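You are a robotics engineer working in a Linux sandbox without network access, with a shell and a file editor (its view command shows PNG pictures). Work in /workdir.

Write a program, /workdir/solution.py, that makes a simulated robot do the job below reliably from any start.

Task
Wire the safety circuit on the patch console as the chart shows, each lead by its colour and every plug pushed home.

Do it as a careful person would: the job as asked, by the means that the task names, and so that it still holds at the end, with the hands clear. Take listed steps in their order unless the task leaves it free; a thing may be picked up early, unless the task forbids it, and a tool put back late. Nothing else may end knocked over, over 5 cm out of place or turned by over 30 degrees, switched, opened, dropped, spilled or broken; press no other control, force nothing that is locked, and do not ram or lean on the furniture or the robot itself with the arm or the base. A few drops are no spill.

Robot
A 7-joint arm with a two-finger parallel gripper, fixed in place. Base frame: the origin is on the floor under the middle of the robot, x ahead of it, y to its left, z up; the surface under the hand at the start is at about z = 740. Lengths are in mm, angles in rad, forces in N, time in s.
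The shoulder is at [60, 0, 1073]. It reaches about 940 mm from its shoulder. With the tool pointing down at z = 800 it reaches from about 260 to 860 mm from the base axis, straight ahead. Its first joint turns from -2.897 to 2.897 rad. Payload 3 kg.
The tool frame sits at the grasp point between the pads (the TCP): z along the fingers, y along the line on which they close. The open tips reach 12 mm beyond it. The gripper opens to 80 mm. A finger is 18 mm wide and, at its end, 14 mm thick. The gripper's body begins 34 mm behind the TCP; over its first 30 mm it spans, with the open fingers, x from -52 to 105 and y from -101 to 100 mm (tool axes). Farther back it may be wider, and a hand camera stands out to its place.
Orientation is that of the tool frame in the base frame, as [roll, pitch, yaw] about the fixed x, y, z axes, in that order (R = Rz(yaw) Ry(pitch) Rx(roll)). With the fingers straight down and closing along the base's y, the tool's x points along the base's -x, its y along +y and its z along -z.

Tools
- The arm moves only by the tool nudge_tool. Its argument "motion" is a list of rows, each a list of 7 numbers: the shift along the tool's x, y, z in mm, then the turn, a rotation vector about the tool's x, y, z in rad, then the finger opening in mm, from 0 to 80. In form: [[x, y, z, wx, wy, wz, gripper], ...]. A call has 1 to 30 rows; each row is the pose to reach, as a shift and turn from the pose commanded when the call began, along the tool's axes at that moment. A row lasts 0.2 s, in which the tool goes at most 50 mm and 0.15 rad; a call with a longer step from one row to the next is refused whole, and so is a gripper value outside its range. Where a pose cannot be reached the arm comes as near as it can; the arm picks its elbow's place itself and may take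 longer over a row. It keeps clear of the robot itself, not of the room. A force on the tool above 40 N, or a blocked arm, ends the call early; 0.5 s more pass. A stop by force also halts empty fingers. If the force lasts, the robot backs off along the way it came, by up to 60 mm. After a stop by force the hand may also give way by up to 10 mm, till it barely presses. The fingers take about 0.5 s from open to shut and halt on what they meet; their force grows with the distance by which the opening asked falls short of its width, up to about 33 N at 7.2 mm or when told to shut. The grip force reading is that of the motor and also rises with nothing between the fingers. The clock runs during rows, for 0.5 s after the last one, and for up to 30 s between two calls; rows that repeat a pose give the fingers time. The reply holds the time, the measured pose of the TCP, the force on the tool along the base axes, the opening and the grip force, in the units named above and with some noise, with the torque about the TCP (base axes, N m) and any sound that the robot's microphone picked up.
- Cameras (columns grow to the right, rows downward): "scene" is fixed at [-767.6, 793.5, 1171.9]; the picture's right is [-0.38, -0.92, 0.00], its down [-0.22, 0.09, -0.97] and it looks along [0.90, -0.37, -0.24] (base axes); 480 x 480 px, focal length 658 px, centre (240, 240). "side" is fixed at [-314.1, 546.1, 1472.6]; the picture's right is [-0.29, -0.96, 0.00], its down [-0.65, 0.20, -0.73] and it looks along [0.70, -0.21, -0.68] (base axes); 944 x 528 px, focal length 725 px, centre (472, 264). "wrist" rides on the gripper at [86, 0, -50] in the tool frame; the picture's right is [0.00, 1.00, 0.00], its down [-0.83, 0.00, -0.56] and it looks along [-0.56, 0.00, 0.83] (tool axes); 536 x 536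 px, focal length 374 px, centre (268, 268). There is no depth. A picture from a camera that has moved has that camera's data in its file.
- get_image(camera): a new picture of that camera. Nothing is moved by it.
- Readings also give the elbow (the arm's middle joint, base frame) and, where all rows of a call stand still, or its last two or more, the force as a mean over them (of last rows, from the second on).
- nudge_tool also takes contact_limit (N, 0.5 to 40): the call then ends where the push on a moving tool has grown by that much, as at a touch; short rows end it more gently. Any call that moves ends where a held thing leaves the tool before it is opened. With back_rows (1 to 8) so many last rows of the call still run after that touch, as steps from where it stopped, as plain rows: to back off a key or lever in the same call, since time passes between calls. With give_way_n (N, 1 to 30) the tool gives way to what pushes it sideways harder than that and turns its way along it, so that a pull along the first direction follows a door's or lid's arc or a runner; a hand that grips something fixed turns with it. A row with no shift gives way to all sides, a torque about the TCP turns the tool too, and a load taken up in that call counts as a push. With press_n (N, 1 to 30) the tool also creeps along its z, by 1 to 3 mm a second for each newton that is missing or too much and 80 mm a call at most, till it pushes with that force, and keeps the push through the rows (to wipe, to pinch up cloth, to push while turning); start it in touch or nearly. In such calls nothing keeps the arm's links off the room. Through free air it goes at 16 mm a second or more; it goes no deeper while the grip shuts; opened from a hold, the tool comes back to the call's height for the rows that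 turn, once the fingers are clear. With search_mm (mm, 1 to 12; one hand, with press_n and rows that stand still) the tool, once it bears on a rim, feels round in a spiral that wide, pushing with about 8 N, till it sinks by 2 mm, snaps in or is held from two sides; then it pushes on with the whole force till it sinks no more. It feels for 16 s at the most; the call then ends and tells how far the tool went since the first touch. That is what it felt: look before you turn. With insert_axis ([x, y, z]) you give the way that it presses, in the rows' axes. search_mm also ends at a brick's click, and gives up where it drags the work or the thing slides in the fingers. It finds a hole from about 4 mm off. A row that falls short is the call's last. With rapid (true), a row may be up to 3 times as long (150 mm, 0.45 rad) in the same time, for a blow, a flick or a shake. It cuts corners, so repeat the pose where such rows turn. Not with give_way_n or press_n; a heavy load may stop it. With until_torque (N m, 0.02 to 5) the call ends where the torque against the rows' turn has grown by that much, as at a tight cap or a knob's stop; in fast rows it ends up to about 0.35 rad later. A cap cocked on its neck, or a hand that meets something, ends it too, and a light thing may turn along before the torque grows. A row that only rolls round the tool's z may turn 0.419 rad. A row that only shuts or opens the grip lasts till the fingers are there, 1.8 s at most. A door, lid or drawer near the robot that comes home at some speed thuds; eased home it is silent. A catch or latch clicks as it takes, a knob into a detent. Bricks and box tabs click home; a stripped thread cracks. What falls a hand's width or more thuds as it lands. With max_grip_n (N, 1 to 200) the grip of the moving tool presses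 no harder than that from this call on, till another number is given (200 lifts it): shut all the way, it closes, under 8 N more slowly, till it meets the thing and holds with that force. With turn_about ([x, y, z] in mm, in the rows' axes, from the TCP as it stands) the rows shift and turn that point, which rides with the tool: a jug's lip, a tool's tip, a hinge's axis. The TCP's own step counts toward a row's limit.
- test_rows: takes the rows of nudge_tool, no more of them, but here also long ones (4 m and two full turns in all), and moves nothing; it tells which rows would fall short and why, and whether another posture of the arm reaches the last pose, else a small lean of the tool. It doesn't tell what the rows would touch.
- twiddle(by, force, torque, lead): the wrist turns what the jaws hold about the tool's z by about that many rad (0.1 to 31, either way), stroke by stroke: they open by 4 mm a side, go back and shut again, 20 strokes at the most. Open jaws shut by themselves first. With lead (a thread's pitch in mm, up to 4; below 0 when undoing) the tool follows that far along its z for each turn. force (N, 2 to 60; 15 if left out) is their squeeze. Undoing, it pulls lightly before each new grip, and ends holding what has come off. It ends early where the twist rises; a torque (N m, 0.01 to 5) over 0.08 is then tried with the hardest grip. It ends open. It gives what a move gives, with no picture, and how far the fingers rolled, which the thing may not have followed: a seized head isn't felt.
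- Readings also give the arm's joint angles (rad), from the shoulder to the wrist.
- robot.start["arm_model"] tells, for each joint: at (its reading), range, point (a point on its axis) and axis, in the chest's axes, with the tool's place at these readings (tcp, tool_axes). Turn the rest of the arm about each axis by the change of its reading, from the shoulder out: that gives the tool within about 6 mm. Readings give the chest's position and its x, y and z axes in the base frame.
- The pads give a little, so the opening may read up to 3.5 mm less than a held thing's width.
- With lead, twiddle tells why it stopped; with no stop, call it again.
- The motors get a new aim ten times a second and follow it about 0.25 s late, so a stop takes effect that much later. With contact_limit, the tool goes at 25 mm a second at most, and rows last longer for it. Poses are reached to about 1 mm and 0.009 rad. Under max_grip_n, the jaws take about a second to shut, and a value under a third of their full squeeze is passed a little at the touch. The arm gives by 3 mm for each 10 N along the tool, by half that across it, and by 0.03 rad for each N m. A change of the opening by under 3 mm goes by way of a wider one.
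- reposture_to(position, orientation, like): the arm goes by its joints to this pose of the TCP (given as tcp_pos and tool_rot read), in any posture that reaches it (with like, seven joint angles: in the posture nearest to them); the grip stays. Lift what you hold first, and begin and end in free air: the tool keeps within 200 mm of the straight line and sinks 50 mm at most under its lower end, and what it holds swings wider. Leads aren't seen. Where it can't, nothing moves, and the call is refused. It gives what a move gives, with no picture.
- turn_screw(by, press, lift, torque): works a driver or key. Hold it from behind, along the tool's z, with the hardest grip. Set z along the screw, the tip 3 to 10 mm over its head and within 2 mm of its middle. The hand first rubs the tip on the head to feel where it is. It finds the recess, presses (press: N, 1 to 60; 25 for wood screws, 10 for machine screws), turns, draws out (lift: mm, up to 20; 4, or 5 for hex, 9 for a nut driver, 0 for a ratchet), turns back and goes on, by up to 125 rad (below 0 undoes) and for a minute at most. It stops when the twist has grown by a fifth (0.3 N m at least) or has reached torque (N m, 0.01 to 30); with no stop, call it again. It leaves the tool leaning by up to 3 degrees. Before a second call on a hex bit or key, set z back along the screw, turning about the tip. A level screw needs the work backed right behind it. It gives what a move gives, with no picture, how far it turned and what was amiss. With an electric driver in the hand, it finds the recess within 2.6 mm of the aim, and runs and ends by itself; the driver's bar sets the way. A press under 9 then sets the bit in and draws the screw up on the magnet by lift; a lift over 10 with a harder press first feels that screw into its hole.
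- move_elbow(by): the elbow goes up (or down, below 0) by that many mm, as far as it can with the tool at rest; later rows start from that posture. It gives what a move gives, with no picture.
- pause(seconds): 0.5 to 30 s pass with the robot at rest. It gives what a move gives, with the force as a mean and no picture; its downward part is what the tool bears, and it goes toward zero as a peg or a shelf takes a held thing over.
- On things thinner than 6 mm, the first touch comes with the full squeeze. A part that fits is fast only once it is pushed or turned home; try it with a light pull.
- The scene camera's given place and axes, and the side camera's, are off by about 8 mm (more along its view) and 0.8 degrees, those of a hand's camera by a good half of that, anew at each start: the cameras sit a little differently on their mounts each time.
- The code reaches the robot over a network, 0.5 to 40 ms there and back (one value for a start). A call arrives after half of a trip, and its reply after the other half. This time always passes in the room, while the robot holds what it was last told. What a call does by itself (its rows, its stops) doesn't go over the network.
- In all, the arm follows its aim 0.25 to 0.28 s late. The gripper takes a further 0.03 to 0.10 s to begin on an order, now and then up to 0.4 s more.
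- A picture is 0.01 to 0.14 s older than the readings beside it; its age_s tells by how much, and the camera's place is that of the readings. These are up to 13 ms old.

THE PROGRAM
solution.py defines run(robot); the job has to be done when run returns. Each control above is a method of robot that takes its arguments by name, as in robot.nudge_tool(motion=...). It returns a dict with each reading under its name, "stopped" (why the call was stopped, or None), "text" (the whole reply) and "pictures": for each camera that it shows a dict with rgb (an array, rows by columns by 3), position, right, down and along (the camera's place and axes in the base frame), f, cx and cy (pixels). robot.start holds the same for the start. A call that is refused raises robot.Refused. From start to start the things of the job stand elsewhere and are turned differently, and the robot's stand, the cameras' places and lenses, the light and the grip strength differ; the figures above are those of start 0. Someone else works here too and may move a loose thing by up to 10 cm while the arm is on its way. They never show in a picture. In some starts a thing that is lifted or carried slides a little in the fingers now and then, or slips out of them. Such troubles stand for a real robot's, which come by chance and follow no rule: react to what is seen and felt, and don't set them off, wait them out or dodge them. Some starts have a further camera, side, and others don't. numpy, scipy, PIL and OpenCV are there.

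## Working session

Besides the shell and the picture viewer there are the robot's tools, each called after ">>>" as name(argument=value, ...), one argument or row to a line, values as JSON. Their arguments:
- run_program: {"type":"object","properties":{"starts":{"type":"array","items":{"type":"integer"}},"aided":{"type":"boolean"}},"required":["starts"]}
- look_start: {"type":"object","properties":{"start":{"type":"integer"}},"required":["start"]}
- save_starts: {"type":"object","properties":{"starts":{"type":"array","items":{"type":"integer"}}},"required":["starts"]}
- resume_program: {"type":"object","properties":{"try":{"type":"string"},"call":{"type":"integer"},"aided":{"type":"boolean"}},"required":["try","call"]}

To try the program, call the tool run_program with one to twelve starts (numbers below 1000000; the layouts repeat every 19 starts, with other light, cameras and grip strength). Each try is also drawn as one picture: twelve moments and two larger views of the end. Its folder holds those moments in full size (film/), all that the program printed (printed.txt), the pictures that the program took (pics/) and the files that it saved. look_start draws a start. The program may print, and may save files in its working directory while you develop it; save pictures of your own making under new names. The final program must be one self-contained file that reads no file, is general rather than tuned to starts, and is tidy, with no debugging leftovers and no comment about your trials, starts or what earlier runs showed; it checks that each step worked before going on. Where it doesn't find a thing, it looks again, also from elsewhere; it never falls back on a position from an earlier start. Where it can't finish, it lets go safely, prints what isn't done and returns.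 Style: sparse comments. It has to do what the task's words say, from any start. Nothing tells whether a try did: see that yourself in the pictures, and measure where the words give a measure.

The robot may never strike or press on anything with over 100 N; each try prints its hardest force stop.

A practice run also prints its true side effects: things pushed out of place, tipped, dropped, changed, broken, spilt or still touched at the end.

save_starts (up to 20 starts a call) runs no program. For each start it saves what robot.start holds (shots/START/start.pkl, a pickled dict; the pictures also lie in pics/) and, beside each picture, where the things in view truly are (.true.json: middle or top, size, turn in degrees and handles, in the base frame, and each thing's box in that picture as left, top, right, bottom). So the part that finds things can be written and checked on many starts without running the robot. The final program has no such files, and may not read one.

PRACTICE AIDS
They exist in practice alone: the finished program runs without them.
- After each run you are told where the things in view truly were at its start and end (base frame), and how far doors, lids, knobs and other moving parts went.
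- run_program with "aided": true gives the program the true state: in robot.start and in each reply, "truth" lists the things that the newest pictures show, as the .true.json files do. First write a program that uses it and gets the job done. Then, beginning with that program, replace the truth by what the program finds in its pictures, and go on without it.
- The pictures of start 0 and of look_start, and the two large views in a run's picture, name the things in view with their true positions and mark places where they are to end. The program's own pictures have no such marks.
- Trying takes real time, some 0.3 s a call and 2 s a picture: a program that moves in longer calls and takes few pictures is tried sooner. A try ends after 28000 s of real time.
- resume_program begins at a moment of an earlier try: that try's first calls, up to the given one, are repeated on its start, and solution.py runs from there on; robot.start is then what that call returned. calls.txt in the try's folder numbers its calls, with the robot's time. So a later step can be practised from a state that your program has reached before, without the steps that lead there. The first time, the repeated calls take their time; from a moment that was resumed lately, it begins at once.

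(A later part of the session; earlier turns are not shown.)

```bash
cd /workdir && cat src/60_job.py
```

```text
MOST_STEPS = 48
SEATED = 2.8  # the widest gap in mm that a plug that is home may seem to have


class Trouble(Exception):
    """A step that didn't work out."""


class Stuck(Exception):
    """Something that ends the job."""


class Job:
    def __init__(self, robot):
        self.frame = Frame()
        self.arm = Arm(robot, self.frame)
        self.chart = None
        self.plugged = set()
        self.blocked = None  # a socket that has just refused its plug
        self.table = None
        self.attempts = []
        self.offsets = []  # how far to the left of its socket the hand was as each plug went home

    def look_from(self, place, yaw, tilt):
        if not self.arm.go(place, yaw, tilt, opening=80, rest=1) and not self.arm.stopped:
            self.arm.untwist()
            self.arm.go(place, yaw, tilt, rest=1)
        return self.arm.look()

    def find_console(self):
        view = View(self.arm.robot.start["pictures"]["wrist"], self.frame)
        sweep = azimuth(self.arm.place) + rad(np.array([0, 35, -35, 70, -70, 105, -105]))
        for yaw in sweep:
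            for _ in range(3):
                count, span, middle, facing = socket_row(view)
                if count >= 8 and span == len(RINGS) - 1:
                    self.frame.set([*middle[:2], TABLE_Z, facing, *np.zeros(6)])
                    return
                if count < 5:
                    break
                view = self.look_from(middle - 190 * heading(facing) + 340 * UP, facing, rad(8))
            view = self.look_from(400 * heading(yaw) + 390 * UP, yaw, rad(8))
        raise Stuck("the console wasn't found")

    def study_console(self):
        """Read the chart, and measure the console and the camera's mount from several sides."""
        views = []
        for x, y, z in ((-110, 0, 440), (-70, -70, 420), (-70, 70, 420), (-30, 0, 400), (-150, 0, 470)):
            views.append(self.look_from((x, y, z), 0, rad(22)))
            self.chart = read_chart(views[-1])
            if self.chart:
                break
        else:
            raise Stuck("the chart couldn't be read")
        for shift in (0, 25):
            for x, y, z, yaw, tilt in ((-110, 110, 170, -25, 10), (-75, 0, 120, 0, 18), (-110, -110, 170, 25, 10)):
                views.append(self.look_from((x - shift, y, z + shift), rad(yaw), rad(tilt)))
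            above = self.look_down()
            if calibrate(self.frame, views + above):
                self.table = TableMap(above)
                return
        raise Stuck("the sockets couldn't be measured")

    def look_down(self, aside=0):
        sides = (-220, 0, 220) if self.arm.place[1] < 0 else (220, 0, -220)
        views = []
        for y in sides:
            views.append(self.look_from((-112, y + aside, SURVEY_Z), 0, rad(-20)))
            if y == 0:
                self.arm.untwist()
        return views

    def rise(self):
        """Lift the empty hand high, and shake off a cable that has hooked itself on a finger."""
        arm = self.arm
        for dodge in (0, 1, -1, 2, -2):
            yaw, tilt = arm.yaw, min(arm.tilt, 0)
            if arm.place[2] < LOW_Z:
                arm.go(Grip(arm.place, yaw, max(arm.tilt, 0), 0).above(LOW_Z + 10), contact_limit=SNAG)
            arm.go(arm.nearest(at_height(arm.place, max(arm.place[2], SURVEY_Z - 40)), yaw, tilt),
                   tilt=tilt, contact_limit=SNAG)
            if not arm.stopped:
                return
            NOTE("hooked") #DBG
            arm.look() #DBG
            slack = arm.place + 30 * arm.force / max(norm(arm.force), 1)
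            arm.go(at_height(slack, max(slack[2], min(arm.place[2], CLEAR_Z))), opening=80, contact_limit=SNAG)
            if arm.place[2] > CLEAR_Z - 5:
                arm.go(yaw=yaw + 0.8 * dodge, contact_limit=SNAG)
        raise Stuck("a cable is hooked on the hand")

    def settle(self, place, yaw, tilt, within):
        for _ in range(4):
            self.arm.go(place, yaw, tilt, rest=1)
            if norm((self.arm.place - place) * (0.6, 1, 1)) < within:
                return True
        return norm(self.arm.place - place) < 2 * within

    def hover(self, grip, aside=0.0):
        """Look at the place of a grip from close above."""
        tilt = min(grip.tilt, LOOK_TILT)
        place = at_height(grip.place + aside * heading(grip.yaw + np.pi / 2), CLEAR_Z)
        view = self.look_from(self.arm.nearest(place, grip.yaw, tilt), grip.yaw, tilt)
        if self.arm.stopped:
            raise Trouble("the way is blocked")
        return view

    def close_on(self, grip):
        arm = self.arm
        high, low = grip.above(max(LOW_Z, grip.place[2] + 25)), grip.above(grip.place[2] + 15)
        if not (arm.go(high, grip.yaw, grip.tilt, opening=grip.opening) and arm.go(low, step=12, rest=1)
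                and self.settle(low, grip.yaw, grip.tilt, 1.2)):
            raise Trouble("the way down is blocked")
        if arm.go(grip.above(grip.place[2] + 3), step=4, rest=1, contact_limit=6):
            arm.go(grip.place, step=1, rest=1, contact_limit=4)
        if arm.force[2] > 2:
            arm.go(arm.place + (0.5 + 0.3 * arm.force[2]) * UP)
        arm.grip(0)

    def spot_cable(self, colour, pinch):
        """The grip, set right by two close views, for a stiff loop may stand well above the table."""
        grip, eye = pinch.grip, self.table.eye(pinch.grip.place)
        heights, offsets = np.arange(2, 80, 1.5), np.arange(-6, 6.1, 0.5)
        places = (slide(eye, at_height(grip.place, MAP_Z), heights)[:, None]
                  + np.outer(offsets, heading(pinch.along + np.pi / 2)))
        pieces = places[:, :, None] + np.outer((-5, 0, 5), heading(pinch.along))
        scores = []
        for aside in (-25, 25):
            view = self.hover(grip, aside)
            near = TableMap([view])
            blurred = cv2.GaussianBlur(near.scores[colour], (0, 0), 1.5)
            scores.append(near.read(blurred, slide(view.pose()[0], pieces, MAP_Z)).mean(-1))
        score = np.min(scores, 0) - 0.02 * abs(offsets) - 0.002 * heights[:, None]
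        place = places[np.unravel_index(score.argmax(), score.shape)]
        NOTE("spotted", f"{place - at_height(grip.place, 0)} {score.max():.2f}") #DBG
        if score.max() < 0.2:
            raise Trouble("the cable has moved")
        grip = replace(grip, place=at_height(place, max(grip.place[2], place[2] + 4)))
        if not grip.fits(self.plugged):
            raise Trouble("the cable is too near the console")
        return grip

    def shift(self, colour, pinch, path, yaw):
        """Lift a lead by its cable and lay it down again along the path."""
        arm = self.arm
        grip = self.spot_cable(colour, pinch)
        self.close_on(grip)
        if arm.width < 1.2:
            raise Trouble("the cable was missed")
        tilt = min(grip.tilt, 0)
        clear, top = (arm.nearest(at_height(grip.place, z), grip.yaw, tilt) for z in (CLEAR_Z, path[0, 2]))
        halfway = (arm.unwrap(top, grip.yaw) + arm.unwrap(path[0], yaw)) / 2
        legs = [(grip.above(max(LOW_Z, grip.place[2] + 15)), grip.yaw, grip.tilt),
                (clear, grip.yaw, tilt), (top, grip.yaw, tilt),
                (arm.nearest((top + path[0]) / 2, halfway, 0), halfway, 0), *((place, yaw, 0) for place in path)]
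        for k, leg in enumerate(legs):
            arm.draw(*leg)
            if k in (0, len(legs) - 3): arm.look() #DBG
            if arm.width < 1.2:
                raise Trouble("the cable has slipped out")
            if arm.stopped and k < len(legs) - 1:
                for back in legs[:k][::-1]:
                    arm.go(*back, contact_limit=SNAG)
                arm.grip(16)
                raise Trouble("the lead is caught")
        arm.grip(16)
        self.rise()

    def take(self, plug, grip, bold):
        """Pick the plug up; gives how far its axis is below the tool point."""
        arm = self.arm
        view = self.hover(grip)
        near = TableMap([view])
        again = [p for p in near.plugs(plug.colour) if norm(p.place - plug.place) < 14]
        seen = refine_plug(view, again[0] if again else plug)
        NOTE("refined", plug.__dict__, seen.__dict__, f"{seen.place - plug.place} {np.degrees(seen.yaw - plug.yaw):.1f} {seen.score:.2f}") #DBG
        if seen.score < 0.35 or abs(wrap(seen.yaw - plug.yaw)) > 0.5 or norm(seen.place - plug.place) > 6 and not bold:
            raise Trouble("the plug has moved")
        grip = plan_grip(arm, near, seen, self.plugged)
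        LOG("grip", grip) #DBG
        if grip is None or grip.cost > CROWDED + 30 and not bold:
            raise Trouble("the plug is covered")
        self.close_on(grip)
        arm.look() #DBG
        if not 9.5 < arm.width < (17.5 if bold else 12.6):
            raise Trouble("the plug isn't square in the fingers")
        drop = arm.place[2] - max(BODY_SIDE, arm.width / 2)
        over_pin = area(near, round_plug(near, seen), seen.place, seen.yaw, (4, 34), (0, 6))
        if over_pin > 30 or seen.point(BODY_HALF + PIN)[0] > -60:
            arm.go(arm.place - 35 * heading(grip.yaw) + 7 * UP, contact_limit=SNAG)
        if not arm.go(replace(grip, place=arm.place).above(LOW_Z), contact_limit=SNAG):
            raise Trouble("the lead is caught")
        arm.look() #DBG
        return drop

    def carry(self, *poses):
        """Take the held plug through places and yaws, above the cables and with its pin down; True if it got there."""
        arm = self.arm
        for k, (place, yaw) in enumerate([(arm.place, arm.yaw), *poses]):
            goal = arm.nearest(np.array([min(place[0], -70), place[1], max(place[2], CLEAR_Z)]), yaw, 0)
            if not arm.draw(goal, yaw, 0) and k == 0 or arm.width < 9:
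                return False
        return norm(arm.place - goal) < 15

    def push(self, index):
        """Push the held plug on into its socket; True if it snapped home."""
        arm = self.arm
        arm.go(arm.place + (-BODY_HALF - GRIP_BACK + 8 - arm.place[0]) * AHEAD, step=2, rest=1, contact_limit=20)
        NOTE("pushed", f"{arm.place - SOCKETS[index]} {arm.heard}") #DBG
        return "snap" in arm.heard

    def push_anew(self, index, x):
        """Take a fresh hold of a plug that sticks in its socket, and push."""
        self.settle((x, SOCKETS[index, 1], SOCKET_Z + GRIP_Z - BODY_SIDE), 0, TILT, 0.7)
        self.arm.grip(0)
        self.arm.look() #DBG
        self.push(index)

    def bring(self, index, home, height):
        """Bring the held plug down close before its socket, so that no cable is swept in ahead of it."""
        arm, anchor = self.arm, self.anchor(self.chart[index])
        way = [] if anchor is None else [drawn_back(SOCKETS[index], anchor, z) for z in sorted({height, CLEAR_Z})[::-1]]
        front = home - (PIN + 9) * AHEAD
        there = self.carry(*((place, 0) for place in [*way, front - 60 * AHEAD]))
        arm.look() #DBG
        there = there and arm.draw(front + 45 * UP, 0, TILT) and arm.draw(front + 3 * UP)
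        arm.look() #DBG
        if there:
            self.settle(front + 3 * AHEAD, 0, TILT, 0.7)
        arm.look() #DBG
        if arm.width < 9:
            raise Trouble("the plug has slipped out")
        if not there:
            raise Trouble("the lead is caught")

    def insert(self, index, drop, height=CLEAR_Z):
        arm = self.arm
        home = SOCKETS[index] + (-BODY_HALF - GRIP_BACK, np.median(self.offsets or 0), drop)
        self.bring(index, home, height)
        arm.heard = ""
        arm.go(arm.place + 13 * AHEAD, step=2, rest=1, contact_limit=8)
        if arm.place[0] < home[0] - PIN + 3.5:
            NOTE("search") #DBG
            arm.go(rest=3, press_n=12, search_mm=5, insert_axis=(AHEAD @ arm.axes).tolist())
        if not self.push(index) and arm.place[0] > home[0] - 10:
            # A plug that sits askew in the fingers binds; let go, and the socket sets it straight.
            arm.grip(20)
            self.push_anew(index, arm.place[0] - 1)
        if "snap" not in arm.heard:
            self.blocked = index
            arm.go(arm.place - 30 * AHEAD, step=10)
            raise Trouble("the plug didn't snap home")
        self.plugged.add(index)
        self.offsets.append(arm.place[1] - SOCKETS[index, 1])
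        self.leave_socket()

    def leave_socket(self):
        self.arm.grip(24)
        self.arm.go(self.arm.place + (-22, 0, 25), step=15)
        self.rise()

    def unplug(self, index, gap=0.0):
        """Pull a plug out of its socket; gives how far its axis is below the tool point."""
        arm, drop = self.arm, GRIP_Z - BODY_SIDE
        grip = Grip(SOCKETS[index] + (-BODY_HALF - GRIP_BACK - gap, np.median(self.offsets), drop), 0, TILT, 24)
        arm.go(grip.above(CLEAR_Z + 20), 0, TILT, opening=grip.opening)
        self.close_on(grip)
        arm.look() #DBG
        if not (9.5 < arm.width < 12.6 and arm.go(arm.place - 35 * AHEAD, step=4, contact_limit=30) and arm.width > 9):
            self.leave_socket()
            raise Trouble("the plug didn't come out")
        self.plugged.remove(index)
        return drop

    def take_out(self, index, gap):
        self.unplug(index, gap)
        self.blocked = index
        raise Trouble("the plug stood out of its socket")

    def gap(self, view, index):
        """How far a plug stands out of its socket; infinite if it is gone."""
        home = SOCKETS[index] - BODY_HALF * AHEAD
        outline = Outline(view, self.chart[index], home)
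        _, score, gap = max((*outline.match(home - gap * AHEAD, np.eye(3)), gap) for gap in np.arange(-4, PIN, 0.5))
        return gap if score > 0.1 else np.inf

    def inspect(self):
        """Look closely at the sockets, forget the plugs that are gone, and give the gaps of those not home."""
        gaps = {}
        for half in (range(5), range(5, 10)):
            view = self.look_from((-30, SOCKETS[half, 1].mean(), 180), 0, rad(-20))
            gaps.update({index: self.gap(view, index) for index in self.plugged.intersection(half)})
        LOG("seated", gaps) #DBG
        self.plugged = {index for index, gap in gaps.items() if gap < np.inf}
        return {index: gaps[index] for index in self.plugged if gaps[index] > SEATED}

    def let_go(self, colour):
        """Lay down whatever is held, away from the console, and lift the hand."""
        arm = self.arm
        if arm.opening == 0 and arm.width > 1.2 and arm.place[2] > 30:
            rest = plan_rest(arm, self.table, colour, self.plugged, self.anchor(colour))
            if rest and self.carry((rest.above(CLEAR_Z), rest.yaw)) and arm.draw(rest.above(LOW_Z), rest.yaw, TILT):
                arm.go(rest.above(GRIP_Z + 3), step=4, contact_limit=6)
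            else:
                arm.draw((min(arm.place[0], -130), *arm.place[1:]), 0, TILT)
                arm.go(at_height(arm.place, GRIP_Z + 3), step=4, contact_limit=6)
        if arm.opening == 0:
            arm.grip(min(80, arm.width + 12))
        self.rise()

    def sockets(self, colour, plugged):
        return [i for i, c in enumerate(self.chart) if c == colour and (i in self.plugged) == plugged]

    def anchor(self, colour):
        return next((SOCKETS[i] for i in self.sockets(colour, True)), None)

    def lead(self, colour):
        table, anchor = self.table, self.anchor(colour)
        plugs = table.plugs(colour)
        if anchor is not None:
            seated = table.flat(anchor - (BODY_HALF + 10) * AHEAD)
            plugs = [plug for plug in plugs if norm(plug.place - seated) > 22]
        plugs = plugs[:len(self.sockets(colour, False))]
        return Lead(colour, plugs, [table.cable(plug) for plug in plugs], anchor)

    def over(self, lead):
        return set().union(*map(self.table.lying_on, lead.plugs, lead.cables)) - {lead.colour}

    def socket_for(self, lead, plug):
        """Of two free sockets, the one that least disturbs the rest of the lead."""
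        free = self.sockets(lead.colour, False)
        mate = next((other for other in lead.plugs if other is not plug), None)
        if mate is None:
            return min(free, key=lambda i: abs(SOCKETS[i][1] - plug.place[1]))
        leftward = np.cross(heading(plug.yaw) + heading(mate.yaw), plug.place - mate.place)[2] > 0

        def disturbance(i):
            end = SOCKETS[i] - 45 * AHEAD
            return (max(0, norm(end - lead.middle()) - 200) + 2 * max(0, norm(end - mate.place) - 280)
                    + 40 * (leftward != (i == free[0])))

        return min(free, key=disturbance)

    def tried(self, colour, place):
        return sum(c == colour and norm((p - place)[:2]) < 12 for c, _, p in self.attempts)

    def count(self, colour, kind=None):
        return sum(c == colour and kind in (None, k) for c, k, _ in self.attempts)

    def turn_of(self, lead):
        """A lead that is begun is finished first; then come those on top and those near the console."""
        count, above = self.count(lead.colour), sum(bool(self.sockets(c, False)) for c in self.over(lead))
        begun = lead.anchor is not None or not above and any(c == lead.colour for c, _, _ in self.attempts[-1:])
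        rank = 60 * count + 600 * max(0, count - 7) - 1000 * begun
        if not lead.plugs:
            return rank + 300
        middle = lead.middle()
        return (rank + 150 * above - 0.4 * max(plug.place[0] for plug in lead.plugs)
                - 0.3 * middle[0] + 0.3 * min(abs(middle[1]), 300))

    def lies_well(self, lead, ready):
        """Whether one plug of a free lead can go in without spoiling the other's place."""
        return (len(ready) == 2 and not self.over(lead) and np.concatenate(lead.cables)[:, 0].min() > 6 - TABLE_DEPTH
                and min(plug.place[0] for plug in lead.plugs) > 35 - TABLE_DEPTH)

    def choose(self):
        """The next thing to do, as a colour and a function."""
        table, arm = self.table, self.arm
        leads = sorted((self.lead(c) for c in COLOURS if self.sockets(c, False)), key=self.turn_of)
        every = [p.__dict__ for lead in leads for p in lead.plugs] #DBG
        LOG("order", [(l.colour, np.round(self.turn_of(l)), self.over(l)) for l in leads]) #DBG
        for lead in leads:
            colour = lead.colour
            grips = [(grip.cost + CROWDED * self.tried(colour, grip.place), plug, grip) for plug in lead.plugs
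                     for grip in [plan_grip(arm, table, plug, self.plugged)] if grip]
            ready = [option for option in grips if option[0] < CROWDED]
            LOG("ready", colour, [(round(c), p.place[:2].round().tolist(), round(p.score, 2)) for c, p, g in grips]) #DBG
            shifts = self.count(colour, "shift")
            untidy = lead.anchor is None and shifts < 3 and not self.lies_well(lead, ready)
            if untidy or not ready and (shifts < 6 or not grips):
                plan = plan_shift(arm, table, lead, self.plugged, partial(self.tried, colour))
                if plan:
                    self.attempts.append((colour, "shift", plan[0].grip.place))
                    NOTE("move", table.rgb, every, [plan[0].grip.place, plan[1][0], plan[1][-1]], colour) #DBG
                    return colour, lambda: self.shift(colour, *plan)
            if grips:
                _, plug, grip = min(ready or grips, key=lambda option: option[0] - 0.5 * option[1].place[0])
                index = self.socket_for(lead, plug)
                self.attempts.append((colour, "take", grip.place))
                NOTE("take", table.rgb, every, [grip.place, SOCKETS[index]], colour) #DBG
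                return colour, lambda: self.insert(index, self.take(plug, grip, not ready))
        NOTE("none", table.rgb, every, []) #DBG
        return None, None

    def mend(self, loose):
        """What has to be put right first, if anything: a plug that stands out, or a cable across a socket."""
        if loose:
            index, gap = loose.popitem()
            NOTE("none", self.table.rgb, [], [], f"out {index}") #DBG
            return self.chart[index], partial(self.take_out, index, gap)
        blocked, self.blocked = self.blocked, None
        if blocked is None:
            return None
        amounts = {c: self.table.along_face(c, SOCKETS[blocked], SOCKETS[self.sockets(c, True)]) for c in COLOURS}
        LOG("amounts", amounts) #DBG
        suspects = [index for index in self.plugged if amounts[self.chart[index]] > 15]
        if not suspects:
            return None
        index = max(suspects, key=lambda i: (amounts[self.chart[i]], -self.tried(self.chart[i], SOCKETS[i]),
                                             -abs(i - blocked)))
        self.attempts.append((self.chart[index], "redo", SOCKETS[index]))
        NOTE("take", self.table.rgb, [], [SOCKETS[index] - 90 * AHEAD, SOCKETS[index]], f"redo {index}") #DBG
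        return self.chart[index], lambda: self.insert(index, self.unplug(index), TAUT_Z)

    def wire(self):
        """Work until a close look finds every plug home."""
        self.find_console()
        self.study_console()
        idle = 0
        for step in range(MOST_STEPS):
            doubt = any(self.gap(self.table.views[0], index) > SEATED for index in self.plugged)
            loose = self.inspect() if doubt or idle or len(self.plugged) == len(SOCKETS) else {}
            if len(self.plugged) == len(SOCKETS) and not loose:
                NOTE("end", self.table.rgb, [], []) #DBG
                print(step, "steps") #DBG
                return
            colour, action = self.mend(loose) or self.choose()
            idle = 0 if action else idle + 1
            if idle > 3:
                raise Stuck("no way was found to get at the remaining plugs")
            try:
                if action:
                    action()
            except Trouble as trouble:
                print(f"{colour} lead: {trouble}; trying again")
                NOTE("trouble", str(trouble)) #DBG
                self.let_go(colour)
            self.table = TableMap(self.look_down(15 * idle))
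        raise Stuck("it took too many attempts")

    def give_up(self, reason):
        missing = [f"socket {i + 1} ({c})" for i, c in enumerate(self.chart or ()) if i not in self.plugged]
        print(f"Not finished: {reason}. Not wired: {', '.join(missing) or 'not known'}.")
        if self.arm.opening < 80:
            self.arm.grip(min(80, self.arm.width + 12))
            self.arm.go(at_height(self.arm.place, max(self.arm.place[2], CLEAR_Z + 40)), contact_limit=SNAG)


def run(robot):
    job = Job(robot)
    try:
        job.wire()
    except (Stuck, robot.Refused) as reason:
        job.give_up(reason)
    finally: #DBG
        SAVE(job.frame) #DBG
```

```bash
cd /workdir && cat src/50_plan.py src/30_table.py
```

```text
# A plug is held with the fingers leaning forward, so that the hand passes over the console.
TILT, GRIP_BACK = rad(25), 9.0
LOOK_TILT = rad(5)
GRIP_Z, OVER_CABLE_Z = 17.0, 20.0
RELEASE_Z, LOW_Z, CLEAR_Z, SURVEY_Z, TAUT_Z = 40.0, 62.0, 130.0, 290.0, 330.0
CROWDED = 90.0  # the cost from which a plug is drawn into the clear before it is taken
HAND_BODY = np.concatenate([
    lattice((-21, 0, 21), np.linspace(-102, 102, 18), (-34,)),
    lattice((-21, 21), np.linspace(-102, 102, 5), (-60, -85, -110)),
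    lattice((-53, -38), (-24, -8, 8, 24), (-43, -60, -80)),
    lattice((70, 92), (-15, 0, 15), (-47,)),
    lattice((106,), (-15, 0, 15), (-62, -80)),
])


def hand_points(opening):
    half = opening / 2
    sides = np.array([[0, half, 12], [0, half + 14, 12], [0, half + 18, -8], [0, half + 34, -28]])
    fingers = np.concatenate([sides * (1, y, 1) + x * AHEAD for y in (-1, 1) for x in (-9, 0, 9)])
    return np.concatenate([HAND_BODY, fingers])


def tip_height(tilt):
    """The tool point's height when the fingertips touch the table."""
    return 12 * np.cos(tilt) + 9 * np.sin(abs(tilt))


@dataclass
class Grip:
    place: np.ndarray
    yaw: float
    tilt: float
    opening: float
    cost: float = 0.0

    def above(self, z):
        """The place at this height from which the fingers slide in lengthwise."""
        return self.place + (z - self.place[2]) * (UP - np.tan(self.tilt) * heading(self.yaw))

    def clearance(self, plugged):
        """How far the hand stays from the console, the plugs in it and the table's ends."""
        x, y, z = (self.place + hand_points(self.opening) @ hand(self.yaw, self.tilt).T).T
        gap = np.max([-x, x - CONSOLE_DEPTH, abs(y) - CONSOLE_HALF, z - CONSOLE_TOP], 0).min()
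        gap = min(gap, TABLE_HALF + 30 - abs(y).max())
        for socket in SOCKETS[list(plugged)]:
            gap = min(gap, np.max([-50 - x, abs(y - socket[1]) - BODY_SIDE, z - SOCKET_Z - BODY_SIDE], 0).min())
        return gap

    def fits(self, plugged):
        return min(self.clearance(plugged), replace(self, place=self.above(LOW_Z)).clearance(plugged)) > 5

    def reachable(self, arm):
        return all(arm.posture(place, self.yaw, self.tilt) is not None for place in (self.above(LOW_Z), self.place))


def area(table, image, origin, yaw, along, across):
    """The mm2 that the image marks in two strips, mirrored about the line from origin along yaw."""
    ys = np.arange(across[0] + 1, across[1], 2.0)
    points = lattice(np.arange(along[0] + 1, along[1], 2.0), np.concatenate([-ys, ys]))
    return 4 * table.read(image, origin + points @ turn(yaw * UP).T).sum()


def clutter(table, image, grip):
    """The mm2 that the image marks where the fingers come down and close."""
    return area(table, image, grip.place, grip.yaw, (-12, 14), (0, grip.opening / 2 + 16))


def besides(table, colour, line, radius):
    """What lies on the table apart from the thing of this colour that runs along the line."""
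    band = table.band(line, radius)
    rest = np.max([score * (1 - band * (c == colour)) for c, score in table.scores.items()], 0)
    return cv2.morphologyEx(rest, cv2.MORPH_OPEN, disc(1))


def round_plug(table, plug):
    return besides(table, plug.colour, [plug.point(-36), plug.point(20)], 8)


def draped(places, plugged):
    """How far the places are inside the strips over which the cables come down from their sockets."""
    gaps = abs(places[..., 1, None] - SOCKETS[list(plugged), 1]).min(-1, initial=np.inf)
    return np.clip(np.minimum(places[..., 0] + 140, 50 - gaps), 0, None)


def plug_grip(plug, skew=0.0, spare=5.0, z=GRIP_Z):
    opening = 2 * (BODY_SIDE / np.cos(skew) + 11 * np.tan(abs(skew)) + spare)
    return Grip(at_height(plug.point(-GRIP_BACK), z), plug.yaw + skew, TILT, opening)


def plan_grip(arm, table, plug, plugged):
    """The best way to take the plug ready for its socket, or None."""
    others = round_plug(table, plug)
    bodies = cv2.morphologyEx(others, cv2.MORPH_OPEN, disc(4))
    cost = (4 * area(table, others, plug.place, plug.yaw, (-18, 14), (0, 4))
            + 8 * area(table, others, plug.place, plug.yaw, (16, 36), (0, 2))
            + 1.5 * draped(plug.place, plugged) + 300 * max(0, 0.85 - plug.score))
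    grips = []
    for skew, spare in itertools.product(rad([0, -8, 8, -16, 16, -24, 24]), (6.0, 3.5)):
        grip = plug_grip(plug, skew, spare)
        if grip.fits(plugged):
            cables = clutter(table, others, grip)
            if cables > 30:
                grip = plug_grip(plug, skew, spare, OVER_CABLE_Z)
            grip.cost = (cost + min(cables, 26 + 0.13 * cables) + 3 * clutter(table, bodies, grip)
                         + 60 * abs(skew) + 2 * (6 - spare))
            grips.append(grip)
    return next((g for g in sorted(grips, key=lambda g: g.cost) if g.reachable(arm)), None)


@dataclass
class Lead:
    """What the table shows of a lead: its loose plugs, their cables, and the socket it is in, if any."""
    colour: str
    plugs: list
    cables: list
    anchor: np.ndarray | None

    def middle(self):
        cable = max(self.cables, key=len)
        return cable[min(len(cable) - 1, int(CABLE / 2 / LINK))]


@dataclass
class Pinch:
    grip: Grip
    length: float  # from the fingers to a loose plug
    along: float  # the cable's direction towards that plug

    @property
    def ahead(self):
        return np.cos(self.grip.yaw - self.along) > 0


def strands(table, lead):
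    """The lead's visible pieces: their points, each point's length from a loose plug, and the cost of doubt."""
    yield from ((cable, LINK * np.arange(len(cable)), 0) for cable in lead.cables)
    known = [[plug.point(20), *cable] for plug, cable in zip(lead.plugs, lead.cables)]
    if lead.anchor is not None:
        line = table.trace(lead.colour, table.flat(lead.anchor - 45 * AHEAD), np.pi)
        known.append([table.flat(lead.anchor), *line])
        yield line[::-1], CABLE - LINK * np.arange(len(line))[::-1], 40
    yield from ((line, np.full(len(line), 100.0), 100) for line in table.strays(lead.colour, known))


def pinches(table, lead, plugged):
    """Ways to pinch a free lead near its middle, or a lead with one end in near its other end."""
    room = table.room(lead.colour)
    best, farthest = (CABLE / 2, CABLE - 20) if lead.anchor is None else (60, 280)
    for cable, lengths, doubt in strands(table, lead):
        for i in range(3, len(cable) - 3, 2):
            length = lengths[i]
            if not 20 <= length <= farthest or table.read(table.scores[lead.colour], cable[i:i + 1]) < 0.5:
                continue
            others = besides(table, lead.colour, cable[max(0, i - 8):i + 9], 5)
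            along = azimuth(cable[i - 2] - cable[i + 2])
            cost = (doubt + (length - best) ** 2 / 120 + 2 * max(0, 35 - table.read(room, cable[i:i + 1])[0])
                    + 2 * draped(cable[i], plugged) + 3 * max(0, 15 - TABLE_DEPTH - cable[i, 0]))
            grips = []
            for back, skew, tilt in itertools.product((0, np.pi), rad(np.arange(-60, 61, 15)), rad([8, 25, -18])):
                opening = 2 * (3 / np.cos(skew) + 8 * np.tan(abs(skew)) + 5)
                grip = Grip(at_height(cable[i], tip_height(tilt) + 1.3), wrap(along + back + skew), tilt, opening)
                if abs(grip.yaw) < rad(125) and grip.clearance(plugged) > 5:
                    grip.cost = (cost + 40 * skew ** 2 + 40 * abs(tilt - rad(8)) + 5 * back
                                 + 1.5 * clutter(table, others, grip))
                    grips.append(grip)
            for grip in sorted(grips, key=lambda g: g.cost)[:12]:
                yield Pinch(grip, length, along)


def resting_places(table, colour, plugged, yaw, offsets):
    """Where plugs with this yaw and these offsets can be laid down, as (cost, plugs)."""
    room = table.room(colour)
    spots = lattice(np.arange(-250, -40, 15), np.arange(-400, 401, 20))[:, None] + offsets @ turn(yaw * UP).T
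    clear = np.min([table.read(room, spots + along * heading(yaw)) for along in (-25, 0, 25)], 0)
    costs = (np.maximum(0, 45 - clear) ** 2 / 20 + 2 * draped(spots, plugged)
             + 2 * np.maximum(0, 70 - TABLE_DEPTH - spots[..., 0]) + np.maximum(0, abs(spots[..., 1]) - 340))
    return [(cost, [Plug(colour, at_height(spot, BODY_SIDE), yaw) for spot in row])
            for cost, row in zip(costs.sum(1), spots)]


def plan_laying(arm, table, lead, plugged, pinch):
    """The hand's way and yaw that let a pinched lead hang, and then lay its plugs down in the open."""
    free = lead.anchor is None
    long = max(pinch.length, CABLE - pinch.length) if free else pinch.length
    hang = (long if free else min(long, 110)) + SLEEVE + 2 * BODY_HALF + PIN
    margin = 55 + (0.5 * max(0, long - 350) if free else 0)
    options = []
    for yaw in rad(np.arange(-105, 106, 15)):
        if free:
            # The two ends hang side by side, one before and one behind the fingers.
            hand_yaw = yaw - np.copysign(np.pi / 2, yaw)
            side = -np.copysign(30, yaw) * (1 if pinch.ahead == (pinch.length == long) else -1)
            offsets = np.array([[0, side, 0], [CABLE - 2 * long, -side, 0]])
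        else:
            hand_yaw, offsets = yaw + np.pi * (not pinch.ahead), np.zeros((1, 3))
        for cost, plugs in resting_places(table, lead.colour, plugged, yaw, offsets):
            same = sum(max(0, 60 - norm(plug.place - plugs[0].place)) for plug in lead.plugs)
            options.append((cost + same + 8 * abs(yaw), plugs, plugs[0].place - turn(yaw * UP) @ offsets[0], hand_yaw))
    for cost, plugs, centre, yaw in sorted(options, key=lambda option: option[0])[:5000]:
        pin = heading(plugs[0].yaw)
        landing = centre + (BODY_HALF + PIN + 15) * pin
        path = np.array([at_height(landing, max(CLEAR_Z, hang + 45)), at_height(landing, hang - 5),
                         at_height(landing - (hang - 15) * pin, RELEASE_Z)])
        if (path[-1, 0] > margin - TABLE_DEPTH and min(Grip(p, yaw, 0, 24).clearance(plugged) for p in path) > 10
                and (free or norm(path - lead.anchor + 40 * AHEAD, axis=1).max() < CABLE - long - 40)
                and min(plug_grip(plug, spare=8).clearance(plugged) for plug in plugs) > 14
                and all(arm.posture(place, yaw, 0) is not None for place in path)
                and all(plug_grip(plug).reachable(arm) for plug in plugs)):
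            LOG("laying", round(cost), plugs, np.degrees(yaw)) #DBG
            return path, yaw
    return None


def plan_shift(arm, table, lead, plugged, tried):
    """Where to pinch a lead and how to lay it down again, so that its plugs can be taken."""
    options = sorted(pinches(table, lead, plugged), key=lambda pinch: pinch.grip.cost + 120 * tried(pinch.grip.place))
    options = (pinch for pinch in options[:500] if pinch.grip.fits(plugged) and pinch.grip.reachable(arm))
    for pinch in itertools.islice(options, 6):
        laying = plan_laying(arm, table, lead, plugged, pinch)
        if laying:
            LOG("pinch", pinch) #DBG
            return pinch, *laying
    return None


def plan_rest(arm, table, colour, plugged, anchor):
    """A clear place near the hand to lay down the plug that it holds, with room for the cable behind it."""
    options = [(cost + 0.15 * norm(plug.place - arm.place) + 5 * abs(yaw), plug_grip(plug))
               for yaw in rad([0, -45, 45, -80, 80])
               for cost, (plug,) in resting_places(table, colour, plugged, yaw, np.zeros((1, 3)))
               if plug.point(-160)[0] > -TABLE_DEPTH and (anchor is None or norm(plug.place - anchor) < CABLE - 120)]
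    options.sort(key=lambda option: option[0])
    return next((grip for _, grip in options[:400] if grip.clearance(plugged) > 20 and grip.reachable(arm)), None)


def drawn_back(socket, anchor, height):
    """Where to hold a lead's second plug so that the cable comes away from the console."""
    way = np.array([-190, 0, height - SOCKET_Z])
    slack = np.sqrt((CABLE - 110) ** 2 - min(norm(socket - anchor), CABLE - 110) ** 2)
    return socket - (2 * BODY_HALF + SLEEVE) * AHEAD + way * min(1, slack / norm(way))
MAP_Z = 4.0
LINK = 4.0  # the spacing of the points along a cable


@dataclass
class Plug:
    colour: str
    place: np.ndarray
    yaw: float
    score: float = 1.0

    def point(self, along):
        return self.place + along * heading(self.yaw)

    def covers(self, points):
        offsets = (points - self.point(-4)) @ turn(self.yaw * UP)
        return (abs(offsets[..., 0]) < 28) & (abs(offsets[..., 1]) < 10)


def plug_pattern():
    """Points round a plug seen from above, weighted by whether they should have its colour."""
    parts = [(lattice(np.arange(-13, 14, 2), np.arange(-4.5, 5, 1.5)), 0.50),
             (lattice(np.arange(-32, -16, 2), (-1, 0, 1)), 0.13),
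             (lattice(np.arange(-13, 14, 2), (-10, 10)), -0.12),
             (lattice(np.arange(-27, -18, 2), (-6, 6)), -0.08),
             (lattice(np.arange(18, 29, 2), (-3, 0, 3)), -0.17)]
    weights = [np.full(len(points), share / len(points)) for points, share in parts]
    return np.concatenate([points for points, _ in parts]), np.concatenate(weights)


class TableMap:
    """The table from above, one cell to the mm, put together from views."""

    LOW = np.array([-TABLE_DEPTH - 20, -TABLE_HALF])
    PATTERN, WEIGHTS = plug_pattern()

    def __init__(self, views):
        """Each cell comes from the most central view that shows it."""
        xs, ys = np.arange(self.LOW[0], 60), np.arange(self.LOW[1], TABLE_HALF)
        grid = lattice(xs, ys, (MAP_Z,)).reshape(len(xs), len(ys), 3)
        self.views = sorted(views, key=lambda view: abs(view.pose()[0][1]))
        self.source = np.full(grid.shape[:2], -1)
        ratio, ground = np.ones(grid.shape), np.ones(grid.shape[:2])
        for k, view in enumerate(self.views):
            seen = view.shows(grid) & on_table(grid)
            if seen.any():
                filled = ndimage.distance_transform_edt(~seen, return_distances=False, return_indices=True)
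                part, own = view.sample(grid)[tuple(filled)] / view.tint, seen & (self.source < 0)
                level = np.clip(part[..., :2].mean(-1) * 100, 0, 255).astype(np.uint8)
                ratio[own], ground[own] = part[own], np.maximum(cv2.medianBlur(level, 51), 35)[own] / 100
                self.source[own] = k
        self.seen = self.source >= 0
        self.scores = {c: np.clip(2.5 * s - 0.9, 0, 1) * self.seen for c, s in colour_scores(ratio, ground).items()}
        self.taken = np.max(list(self.scores.values()), 0)
        self.rgb = np.clip(ratio * (120, 110, 88) * self.seen[..., None], 0, 255).astype(np.uint8) #DBG

    def eye(self, point):
        """The place of the camera that saw this point."""
        k = ndimage.map_coordinates(self.source, (point[:2] - self.LOW)[:, None], order=0)[0]
        return self.views[k].pose()[0]

    def flat(self, point):
        """Where the map shows a point near the middle that is above the table."""
        return slide(self.views[0].pose()[0], point, MAP_Z)

    def read(self, image, points):
        cells = np.moveaxis(points[..., :2] - self.LOW, -1, 0)
        return ndimage.map_coordinates(image, cells, order=1)

    def evidence(self, colour):
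        """1 on the colour, -1 on bare table, 0 where something else may hide it."""
        return self.scores[colour] - self.seen * (1 - self.taken)

    def room(self, colour):
        """The distance of each cell from the leads of the other colours."""
        others = np.max([score for c, score in self.scores.items() if c != colour], 0) > 0.5
        others = cv2.morphologyEx(others.astype(np.uint8), cv2.MORPH_OPEN, disc(1))
        return np.minimum(cv2.distanceTransform(1 - others, cv2.DIST_L2, 3), 200)

    def plugs(self, colour):
        """The plugs of a colour that lie on the table, the clearest first."""
        evidence = self.evidence(colour)
        thick = cv2.filter2D((evidence > 0.3).astype(np.float32), -1, disc(6) / disc(6).sum())
        seeds = np.argwhere(thick[::2, ::2] > 0.55) * 2 + self.LOW
        if not len(seeds):
            return []
        seeds = np.column_stack([seeds, np.full(len(seeds), BODY_SIDE)])

        def match(places, yaw):
            return self.read(evidence, places[..., None, :] + self.PATTERN @ turn(yaw * UP).T) @ self.WEIGHTS

        yaws = rad(np.arange(0, 360, 10))
        fits = np.array([match(seeds, yaw) for yaw in yaws])
        found = []
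        while fits.max() > 0.5 and len(found) < 5:
            k, i = np.unravel_index(fits.argmax(), fits.shape)
            x, y, yaw = descend(lambda p: -match(at_height(p, 0), p[2]), [*seeds[i, :2], yaws[k]], (1, 1, 0.08))
            place = np.array([x, y, BODY_SIDE])
            if not any(other.covers(place) for other in found):
                found.append(Plug(colour, place, wrap(yaw), float(match(place, yaw))))
            fits[:, found[-1].covers(seeds)] = fits[:, i] = 0
        return sorted(found, key=lambda p: -p.score)

    def trace(self, colour, start, yaw, beam=60):
        """Points along a cable, from the start as far as it can be followed."""
        evidence = cv2.GaussianBlur(self.evidence(colour), (0, 0), 1.0)
        bends = rad(np.arange(-24, 25, 6))
        paths, yaws, totals = at_height(start, MAP_Z)[None, None], np.array([yaw]), np.zeros(1)
        best, best_total = paths[0], 0.0
        for _ in range(int(CABLE / LINK)):
            new_yaws = (yaws[:, None] + bends).ravel()
            parents = np.repeat(np.arange(len(yaws)), len(bends))
            tips = paths[parents, -1] + LINK * heading(new_yaws)
            fresh = norm(paths[parents, :-3] - tips[:, None], axis=2).min(1, initial=np.inf) > 3
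            gains = np.minimum(self.read(evidence, tips), fresh) - 0.1 - 3 * np.tile(bends, len(yaws)) ** 2
            order = np.argsort(-(totals[parents] + gains))
            cells = np.column_stack([tips[order, :2] / 1.5, new_yaws[order] / 0.2]).round()
            keep = order[np.sort(np.unique(cells, axis=0, return_index=True)[1])][:beam]
            paths = np.concatenate([paths[parents[keep]], tips[keep, None]], 1)
            yaws, totals = new_yaws[keep], totals[parents[keep]] + gains[keep]
            if totals[0] > best_total:
                best, best_total = paths[0], totals[0]
            elif totals[0] < best_total - 5:
                break
        return best

    def cable(self, plug):
        return self.trace(plug.colour, plug.point(-BODY_HALF - SLEEVE), plug.yaw + np.pi)

    def band(self, line, radius):
        """Marks the cells near a line."""
        cells = np.round(np.array(line)[:, :2] - self.LOW).astype(np.int32)[:, ::-1]
        blank = np.zeros(self.seen.shape, np.uint8)
        return cv2.polylines(blank, [np.ascontiguousarray(cells)], False, 1, int(2 * radius))

    def strays(self, colour, known):
        """Further pieces of a colour's cable, beside the known lines."""
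        seeds = cv2.GaussianBlur(self.scores[colour], (0, 0), 1.0)
        seeds = (seeds > 0.6) * (seeds + np.minimum(self.room(colour), 20) / 10)
        unknown = np.ones(seeds.shape)
        for line in known:
            unknown *= 1 - self.band(line, 9)
        seeds *= unknown
        for _ in range(5):
            if not seeds.any():
                return
            seed = at_height(self.LOW + np.unravel_index(seeds.argmax(), seeds.shape), MAP_Z)
            yaw = max(rad(np.arange(0, 180, 10)),
                      key=lambda a: self.read(self.scores[colour], seed + np.outer(range(-9, 10), heading(a))).sum())
            line = np.concatenate([self.trace(colour, seed, yaw + np.pi)[::-1], self.trace(colour, seed, yaw)[1:]])
            seeds *= 1 - self.band([line[0], *line], 9)
            if len(line) > 12 and self.read(unknown, line).mean() > 0.6:
                yield line

    def lying_on(self, plug, cable):
        """The colours of the cables that pass over this plug or its cable."""
        line = np.array([plug.point(BODY_HALF - 2), *cable])
        points = np.concatenate([np.linspace(a, b, int(norm(b - a)) + 1) for a, b in zip(line, line[1:])])
        hidden = self.read(self.scores[plug.colour], points) < 0.3
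        return {c for c in COLOURS if (hidden & (self.read(self.scores[c], points) > 0.7)).sum() >= 3}

    def along_face(self, colour, socket, own):
        """The mm2 of a colour's cable close to the face round a socket, apart from the plugs in its own sockets."""
        points = lattice(np.arange(-20, -2), np.arange(-280, 280))
        weights = np.exp(-abs(points[:, 1] - self.flat(socket)[1]) / 120)
        weights *= abs(points[:, 1, None] - self.flat(own)[:, 1]).min(1, initial=np.inf) > 14
        return weights @ (self.read(self.scores[colour], points) > 0.6)


def descend(cost, start, steps):
    """A local minimum of the cost."""
    simplex = np.vstack([np.zeros(len(steps)), np.eye(len(steps))])
    start, steps = np.asarray(start, float), np.asarray(steps, float)
    options = {"initial_simplex": simplex, "xatol": 0.03, "fatol": np.inf, "maxfev": 300}
    found = minimize(lambda x: cost(start + x * steps), simplex[0], method="Nelder-Mead", options=options)
    return start + found.x * steps


def plug_solids():
    """Corner points of the body, with its rounded edges, and of the sleeve."""
    signs = lattice((-1, 1), (-1, 1), (-1, 1))
    half = np.array([BODY_HALF, BODY_SIDE, BODY_SIDE])
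    body = np.concatenate([signs * (half - 1.1 * (1 - axis)) for axis in np.eye(3)])
    ring = np.roll(heading(rad(np.arange(0, 360, 45))), 1, axis=1)
    sleeve = np.concatenate([4.2 * ring - BODY_HALF * AHEAD, 2.8 * ring - (BODY_HALF + SLEEVE) * AHEAD])
    return body, sleeve


class Outline:
    """Matches a plug's outline to the part of a view round its expected place."""

    SOLIDS, ZOOM = plug_solids(), 3

    def __init__(self, view, colour, place):
        self.view = view
        reach = 45 * view.f / norm(place - view.pose()[0])
        self.corner = np.clip(view.project(place) - reach, 0, view.size - 9).astype(int)
        (u, v), size = self.corner, int(2 * reach)
        ratio = cv2.resize(view.rgb[v:v + size, u:u + size], None, fx=self.ZOOM, fy=self.ZOOM) / view.tint
        scores = colour_scores(ratio, np.percentile(ratio[..., :2].mean(-1), 55), 4)
        own, taken = (np.clip(2.5 * s - 0.9, 0, 1) for s in (scores[colour], np.max(list(scores.values()), 0)))
        self.evidence = (own - (1 - taken) - 0.1 * (taken - own)).astype(np.float32)

    def mask(self, place, axes):
        mask = np.zeros(self.evidence.shape, np.uint8)
        for solid in self.SOLIDS:
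            pixels = (self.view.project(place + solid @ axes.T) - self.corner + 0.5) * self.ZOOM - 0.5
            hull = cv2.convexHull(np.clip(pixels * 16, -1e5, 1e5).round().astype(np.int32))
            cv2.fillConvexPoly(mask, hull, 1, shift=4)
        return mask

    def match(self, place, axes):
        """The evidence inside the outline: its sum and its mean."""
        mask = self.mask(place, axes)
        mean = cv2.mean(self.evidence, mask)[0]
        return mean * cv2.countNonZero(mask), mean


def refine_plug(view, plug):
    """The plug as a close view shows it."""
    outline = Outline(view, plug.colour, plug.place)

    def match(p):
        return outline.match(at_height(p, BODY_SIDE), turn(p[2] * UP))

    pose = [*plug.place[:2], plug.yaw]
    for size in (3, 1):
        pose = descend(lambda p: -match(p)[0], pose, size * np.array([1, 1, 0.05]))
    return Plug(plug.colour, at_height(pose, BODY_SIDE), wrap(pose[2]), match(pose)[1])
```

```bash
cd /workdir && cat dbg.py lg.sh mk.sh ev.py mx.py mkres.py; cat runs/017_start19/printed.txt | head -30
```

```text
import pickle, time, os
np.set_printoptions(precision=2,suppress=True,linewidth=220)
_log=None
EV=[]
def LOG(*a):
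    global _log
    if _log is None: _log=open('log.txt','w')
    print(*a,file=_log,flush=True)
def DBG(a,what,miss):
    extra=[l for l in a.reply['text'].split('\n') if l.split(':')[0] not in ('clock','tcp_pos','tool_rot','wrist_force','mean force','ft_torque','gripper_width','grip_force','joint angles','elbow','chest position','chest axes',"joints allow a turn about the tool's z of",'stops so far')]
    LOG(f"  . {what} t={a.reply['clock']} {a.place.round(1)} y={np.degrees(a.yaw):.0f} t={np.degrees(a.tilt):.1f} e={(a.place-a.frame.local(a.aim)).round(1)} {np.degrees(norm(miss)):.1f} F={a.force.round(1)} w={a.width} q={a.joints} {extra if extra else ''}")
_n=[0]
def PIC(a,picture):
    p=dict(picture); p['rgb']=cv2.imencode('.png',np.ascontiguousarray(p['rgb']))[1]
    EV.append(('pic',p,a.base_place,a.base_axes,a.width)); LOG('  pic',len(EV)-1)
def NOTE(kind,*a):
    EV.append((kind,*a)); LOG('NOTE',len(EV)-1,kind,*[x for x in a if isinstance(x,str)])
def SAVE(frame):
    pickle.dump((EV,frame.state),open('ev.pkl','wb'))
#!/bin/bash
grep -a '^NOTE\|^ready\|^seated' runs/$1/log.txt | cut -c1-130 | grep -av 'refined\|spotted' | awk -v a=${2:-0} -v b=${3:-9999} '/^NOTE/{n=$2} n>=a&&n<=b'
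#!/bin/bash
cd /workdir
(cat src/[0-9]*.py; echo; echo "def DBG(*a): pass"; echo "LOG=PIC=NOTE=SAVE=DBG") > lib.py
cat src/[0-9]*.py dbg.py $1 > solution.py
import sys,pickle,numpy as np,cv2,glob
import lib,dv
def load(run):
    d=glob.glob(f'runs/{run}')[0]
    EV,st=pickle.load(open(d+'/ev.pkl','rb'))
    return EV,lib.Frame(st)
def view(EV,F,i):
    p=dict(EV[i][1]); p['rgb']=cv2.imdecode(p['rgb'],1); return lib.View(p,F)
class M: pass
def mp(e):
    m=M(); m.rgb=e[1]; m.LOW=lib.TableMap.LOW
    plugs=[lib.Plug(**d) for d in e[2]]
    return dv.show_map(m,plugs,marks=list(zip(e[3],e[3][1:])))
def maps(run,cols=3,w=640,sel=None):
    EV,F=load(run)
    idx=[i for i,e in enumerate(EV) if e[0] in('pull','take','none','end','move')]
    if sel: idx=[i for i in idx if sel[0]<=i<=sel[1]]
    dv.sheet([mp(EV[i])[30:,60:-60] for i in idx],cols,'view/maps.png',w=w,labels=[f'{i} {EV[i][0]} {EV[i][4] if len(EV[i])>4 else ""}' for i in idx])
def pics(run,idx,cols=4,w=400,box=None):
    EV,F=load(run)
    ims=[view(EV,F,i).rgb for i in idx]
    if box: ims=[i[box[1]:box[3],box[0]:box[2]] for i in ims]
    dv.sheet(ims,cols,'view/pics.png',w=w,labels=idx)
if __name__=='__main__':
    if sys.argv[1]=='m': maps(sys.argv[2],sel=[int(x) for x in sys.argv[3:5]] or None)
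    else: pics(sys.argv[2],[int(x) for x in sys.argv[3:]])
import sys,ev,dv
ims,lab=[],[]
for arg in sys.argv[1:]:
    run,idx=arg.split(':'); EV,F=ev.load(run)
    for i in map(int,idx.split(',')):
        e=EV[i]
        ims.append(ev.view(EV,F,i).rgb if e[0]=='pic' else ev.mp(e)[30:,160:-160]); lab.append(f'{run[9:]}:{i} {e[4] if e[0]!="pic" and len(e)>4 else ""}')
import numpy as np,cv2
def fit(im):
    s=400/im.shape[1]; im=cv2.resize(im,None,fx=s,fy=s,interpolation=cv2.INTER_AREA); out=np.zeros((400,400,3),np.uint8); out[:im.shape[0],:im.shape[1]]=im[:400,:400]; return out
dv.sheet([fit(i) for i in ims],5,'view/pics.png',w=360,labels=lab)
import sys,pickle,subprocess,numpy as np
from rp import *
run,at=sys.argv[1],int(sys.argv[2])
J=job(run,at); model=pickle.load(open('shots/0/start.pkl','rb'))['arm_model']
model={k:np.array(v).tolist() for k,v in model.items()}
L=open(f'runs/{run}/log.txt',errors='ignore').read(); i=L.index(f'NOTE {at} '); t=re.findall(r' t=(\d+\.\d) \[',L[:i])[-1]
calls=[l.split() for l in open(f'runs/{run}/calls.txt') if l[0].isdigit()]
print('call',next(c[0] for c in calls if c[1]==t),'plugged',J.plugged)
open('res.py','w').write(f'''
def run(robot):
    robot.start["arm_model"]={model}
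    job=Job(robot); job.frame.set({J.frame.state.tolist()}); job.chart={CHART}; job.plugged={J.plugged}; job.offsets=[0.0]
    job.find_console=lambda:None
    def study(): job.table=TableMap(job.look_down())
    job.study_console=study
    try: job.wire()
    except (Stuck,robot.Refused) as r: job.give_up(r)
    finally: SAVE(job.frame)
''')
subprocess.run(['./mk.sh','res.py'])
green lead: the plug is covered; trying again
green lead: the plug has moved; trying again
green lead: the way down is blocked; trying again
green lead: the way down is blocked; trying again
red lead: the lead is caught; trying again
red lead: the lead is caught; trying again
red lead: the lead is caught; trying again
blue lead: the lead is caught; trying again
blue lead: the lead is caught; trying again
blue lead: the lead is caught; trying again
blue lead: the lead is caught; trying again
red lead: the lead is caught; trying again
red lead: the lead is caught; trying again
blue lead: the lead is caught; trying again
blue lead: the lead is caught; trying again
red lead: the lead is caught; trying again
green lead: the lead is caught; trying again
green lead: the lead is caught; trying again
green lead: the lead is caught; trying again
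yellow lead: the lead is caught; trying again
yellow lead: the lead is caught; trying again
yellow lead: the lead is caught; trying again
yellow lead: the lead is caught; trying again
yellow lead: the lead is caught; trying again
yellow lead: the lead is caught; trying again
black lead: the lead is caught; trying again
black lead: the lead is caught; trying again
black lead: the lead is caught; trying again
black lead: the lead is caught; trying again
yellow lead: the cable was missed; trying again
```

```bash
cd /workdir && ./lg.sh 017_start19 | head -70; ls runs/017_start19
```

```text
ready red []
NOTE 8 move red
ready red [(0, [-124.0, -46.0], 1.0), (6, [-197.0, -35.0], 1.0)]
NOTE 17 take red
NOTE 25 pushed [-24.13  -0.05   9.25] heard: snap
ready red [(1, [-198.0, -33.0], 1.0)]
NOTE 29 take red
NOTE 37 pushed [-28.56   0.07  10.75] 
NOTE 39 pushed [-24.81  -0.    11.55] heard: snap
ready black []
NOTE 43 move black
ready blue [(199, [-124.0, 82.0], 0.89), (140, [-166.0, 82.0], 0.78)]
NOTE 52 move blue
ready blue [(0, [-164.0, 232.0], 0.99), (5, [-224.0, 210.0], 0.98)]
NOTE 61 take blue
NOTE 69 pushed [-24.54   0.05  11.35] heard: snap
ready blue [(0, [-228.0, 215.0], 0.99)]
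NOTE 73 take blue
NOTE 81 pushed [-25.99   0.12  10.75] heard: snap
ready green [(9, [-242.0, -107.0], 1.0), (57, [-209.0, -82.0], 0.84)]
NOTE 85 take green
NOTE 93 pushed [-24.19   0.04  10.35] heard: snap
ready green [(70, [-184.0, -58.0], 0.94)]
NOTE 97 take green
NOTE 100 trouble the plug is covered
ready green [(162, [-185.0, -59.0], 0.95)]
NOTE 104 move green
seated {2: inf, 3: inf, 4: np.float64(1.0), 9: np.float64(0.5), 6: np.float64(1.0)}
ready green [(75, [-151.0, -77.0], 0.95)]
NOTE 115 take green
NOTE 118 trouble the plug has moved
ready green [(166, [-153.0, -76.0], 0.95)]
NOTE 122 move green
NOTE 126 trouble the way down is blocked
seated {4: inf, 9: np.float64(0.5), 6: np.float64(2.0)}
ready green [(166, [-153.0, -76.0], 0.95)]
NOTE 132 move green
NOTE 136 trouble the way down is blocked
ready red []
NOTE 140 move red
NOTE 145 trouble the lead is caught
ready red []
NOTE 149 move red
NOTE 154 trouble the lead is caught
ready red []
NOTE 158 move red
NOTE 163 trouble the lead is caught
ready blue []
NOTE 167 move blue
NOTE 172 trouble the lead is caught
ready blue []
NOTE 176 move blue
NOTE 181 trouble the lead is caught
ready blue []
NOTE 185 move blue
NOTE 190 trouble the lead is caught
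ready blue []
NOTE 194 move blue
NOTE 199 trouble the lead is caught
ready red []
NOTE 203 move red
NOTE 208 trouble the lead is caught
ready red []
NOTE 212 move red
NOTE 217 trouble the lead is caught
ready blue []
NOTE 221 move blue
NOTE 226 trouble the lead is caught
ready blue []
NOTE 230 move blue
calls.txt
ev.pkl
film
film.png
log.txt
pics
printed.txt
solution.py
```

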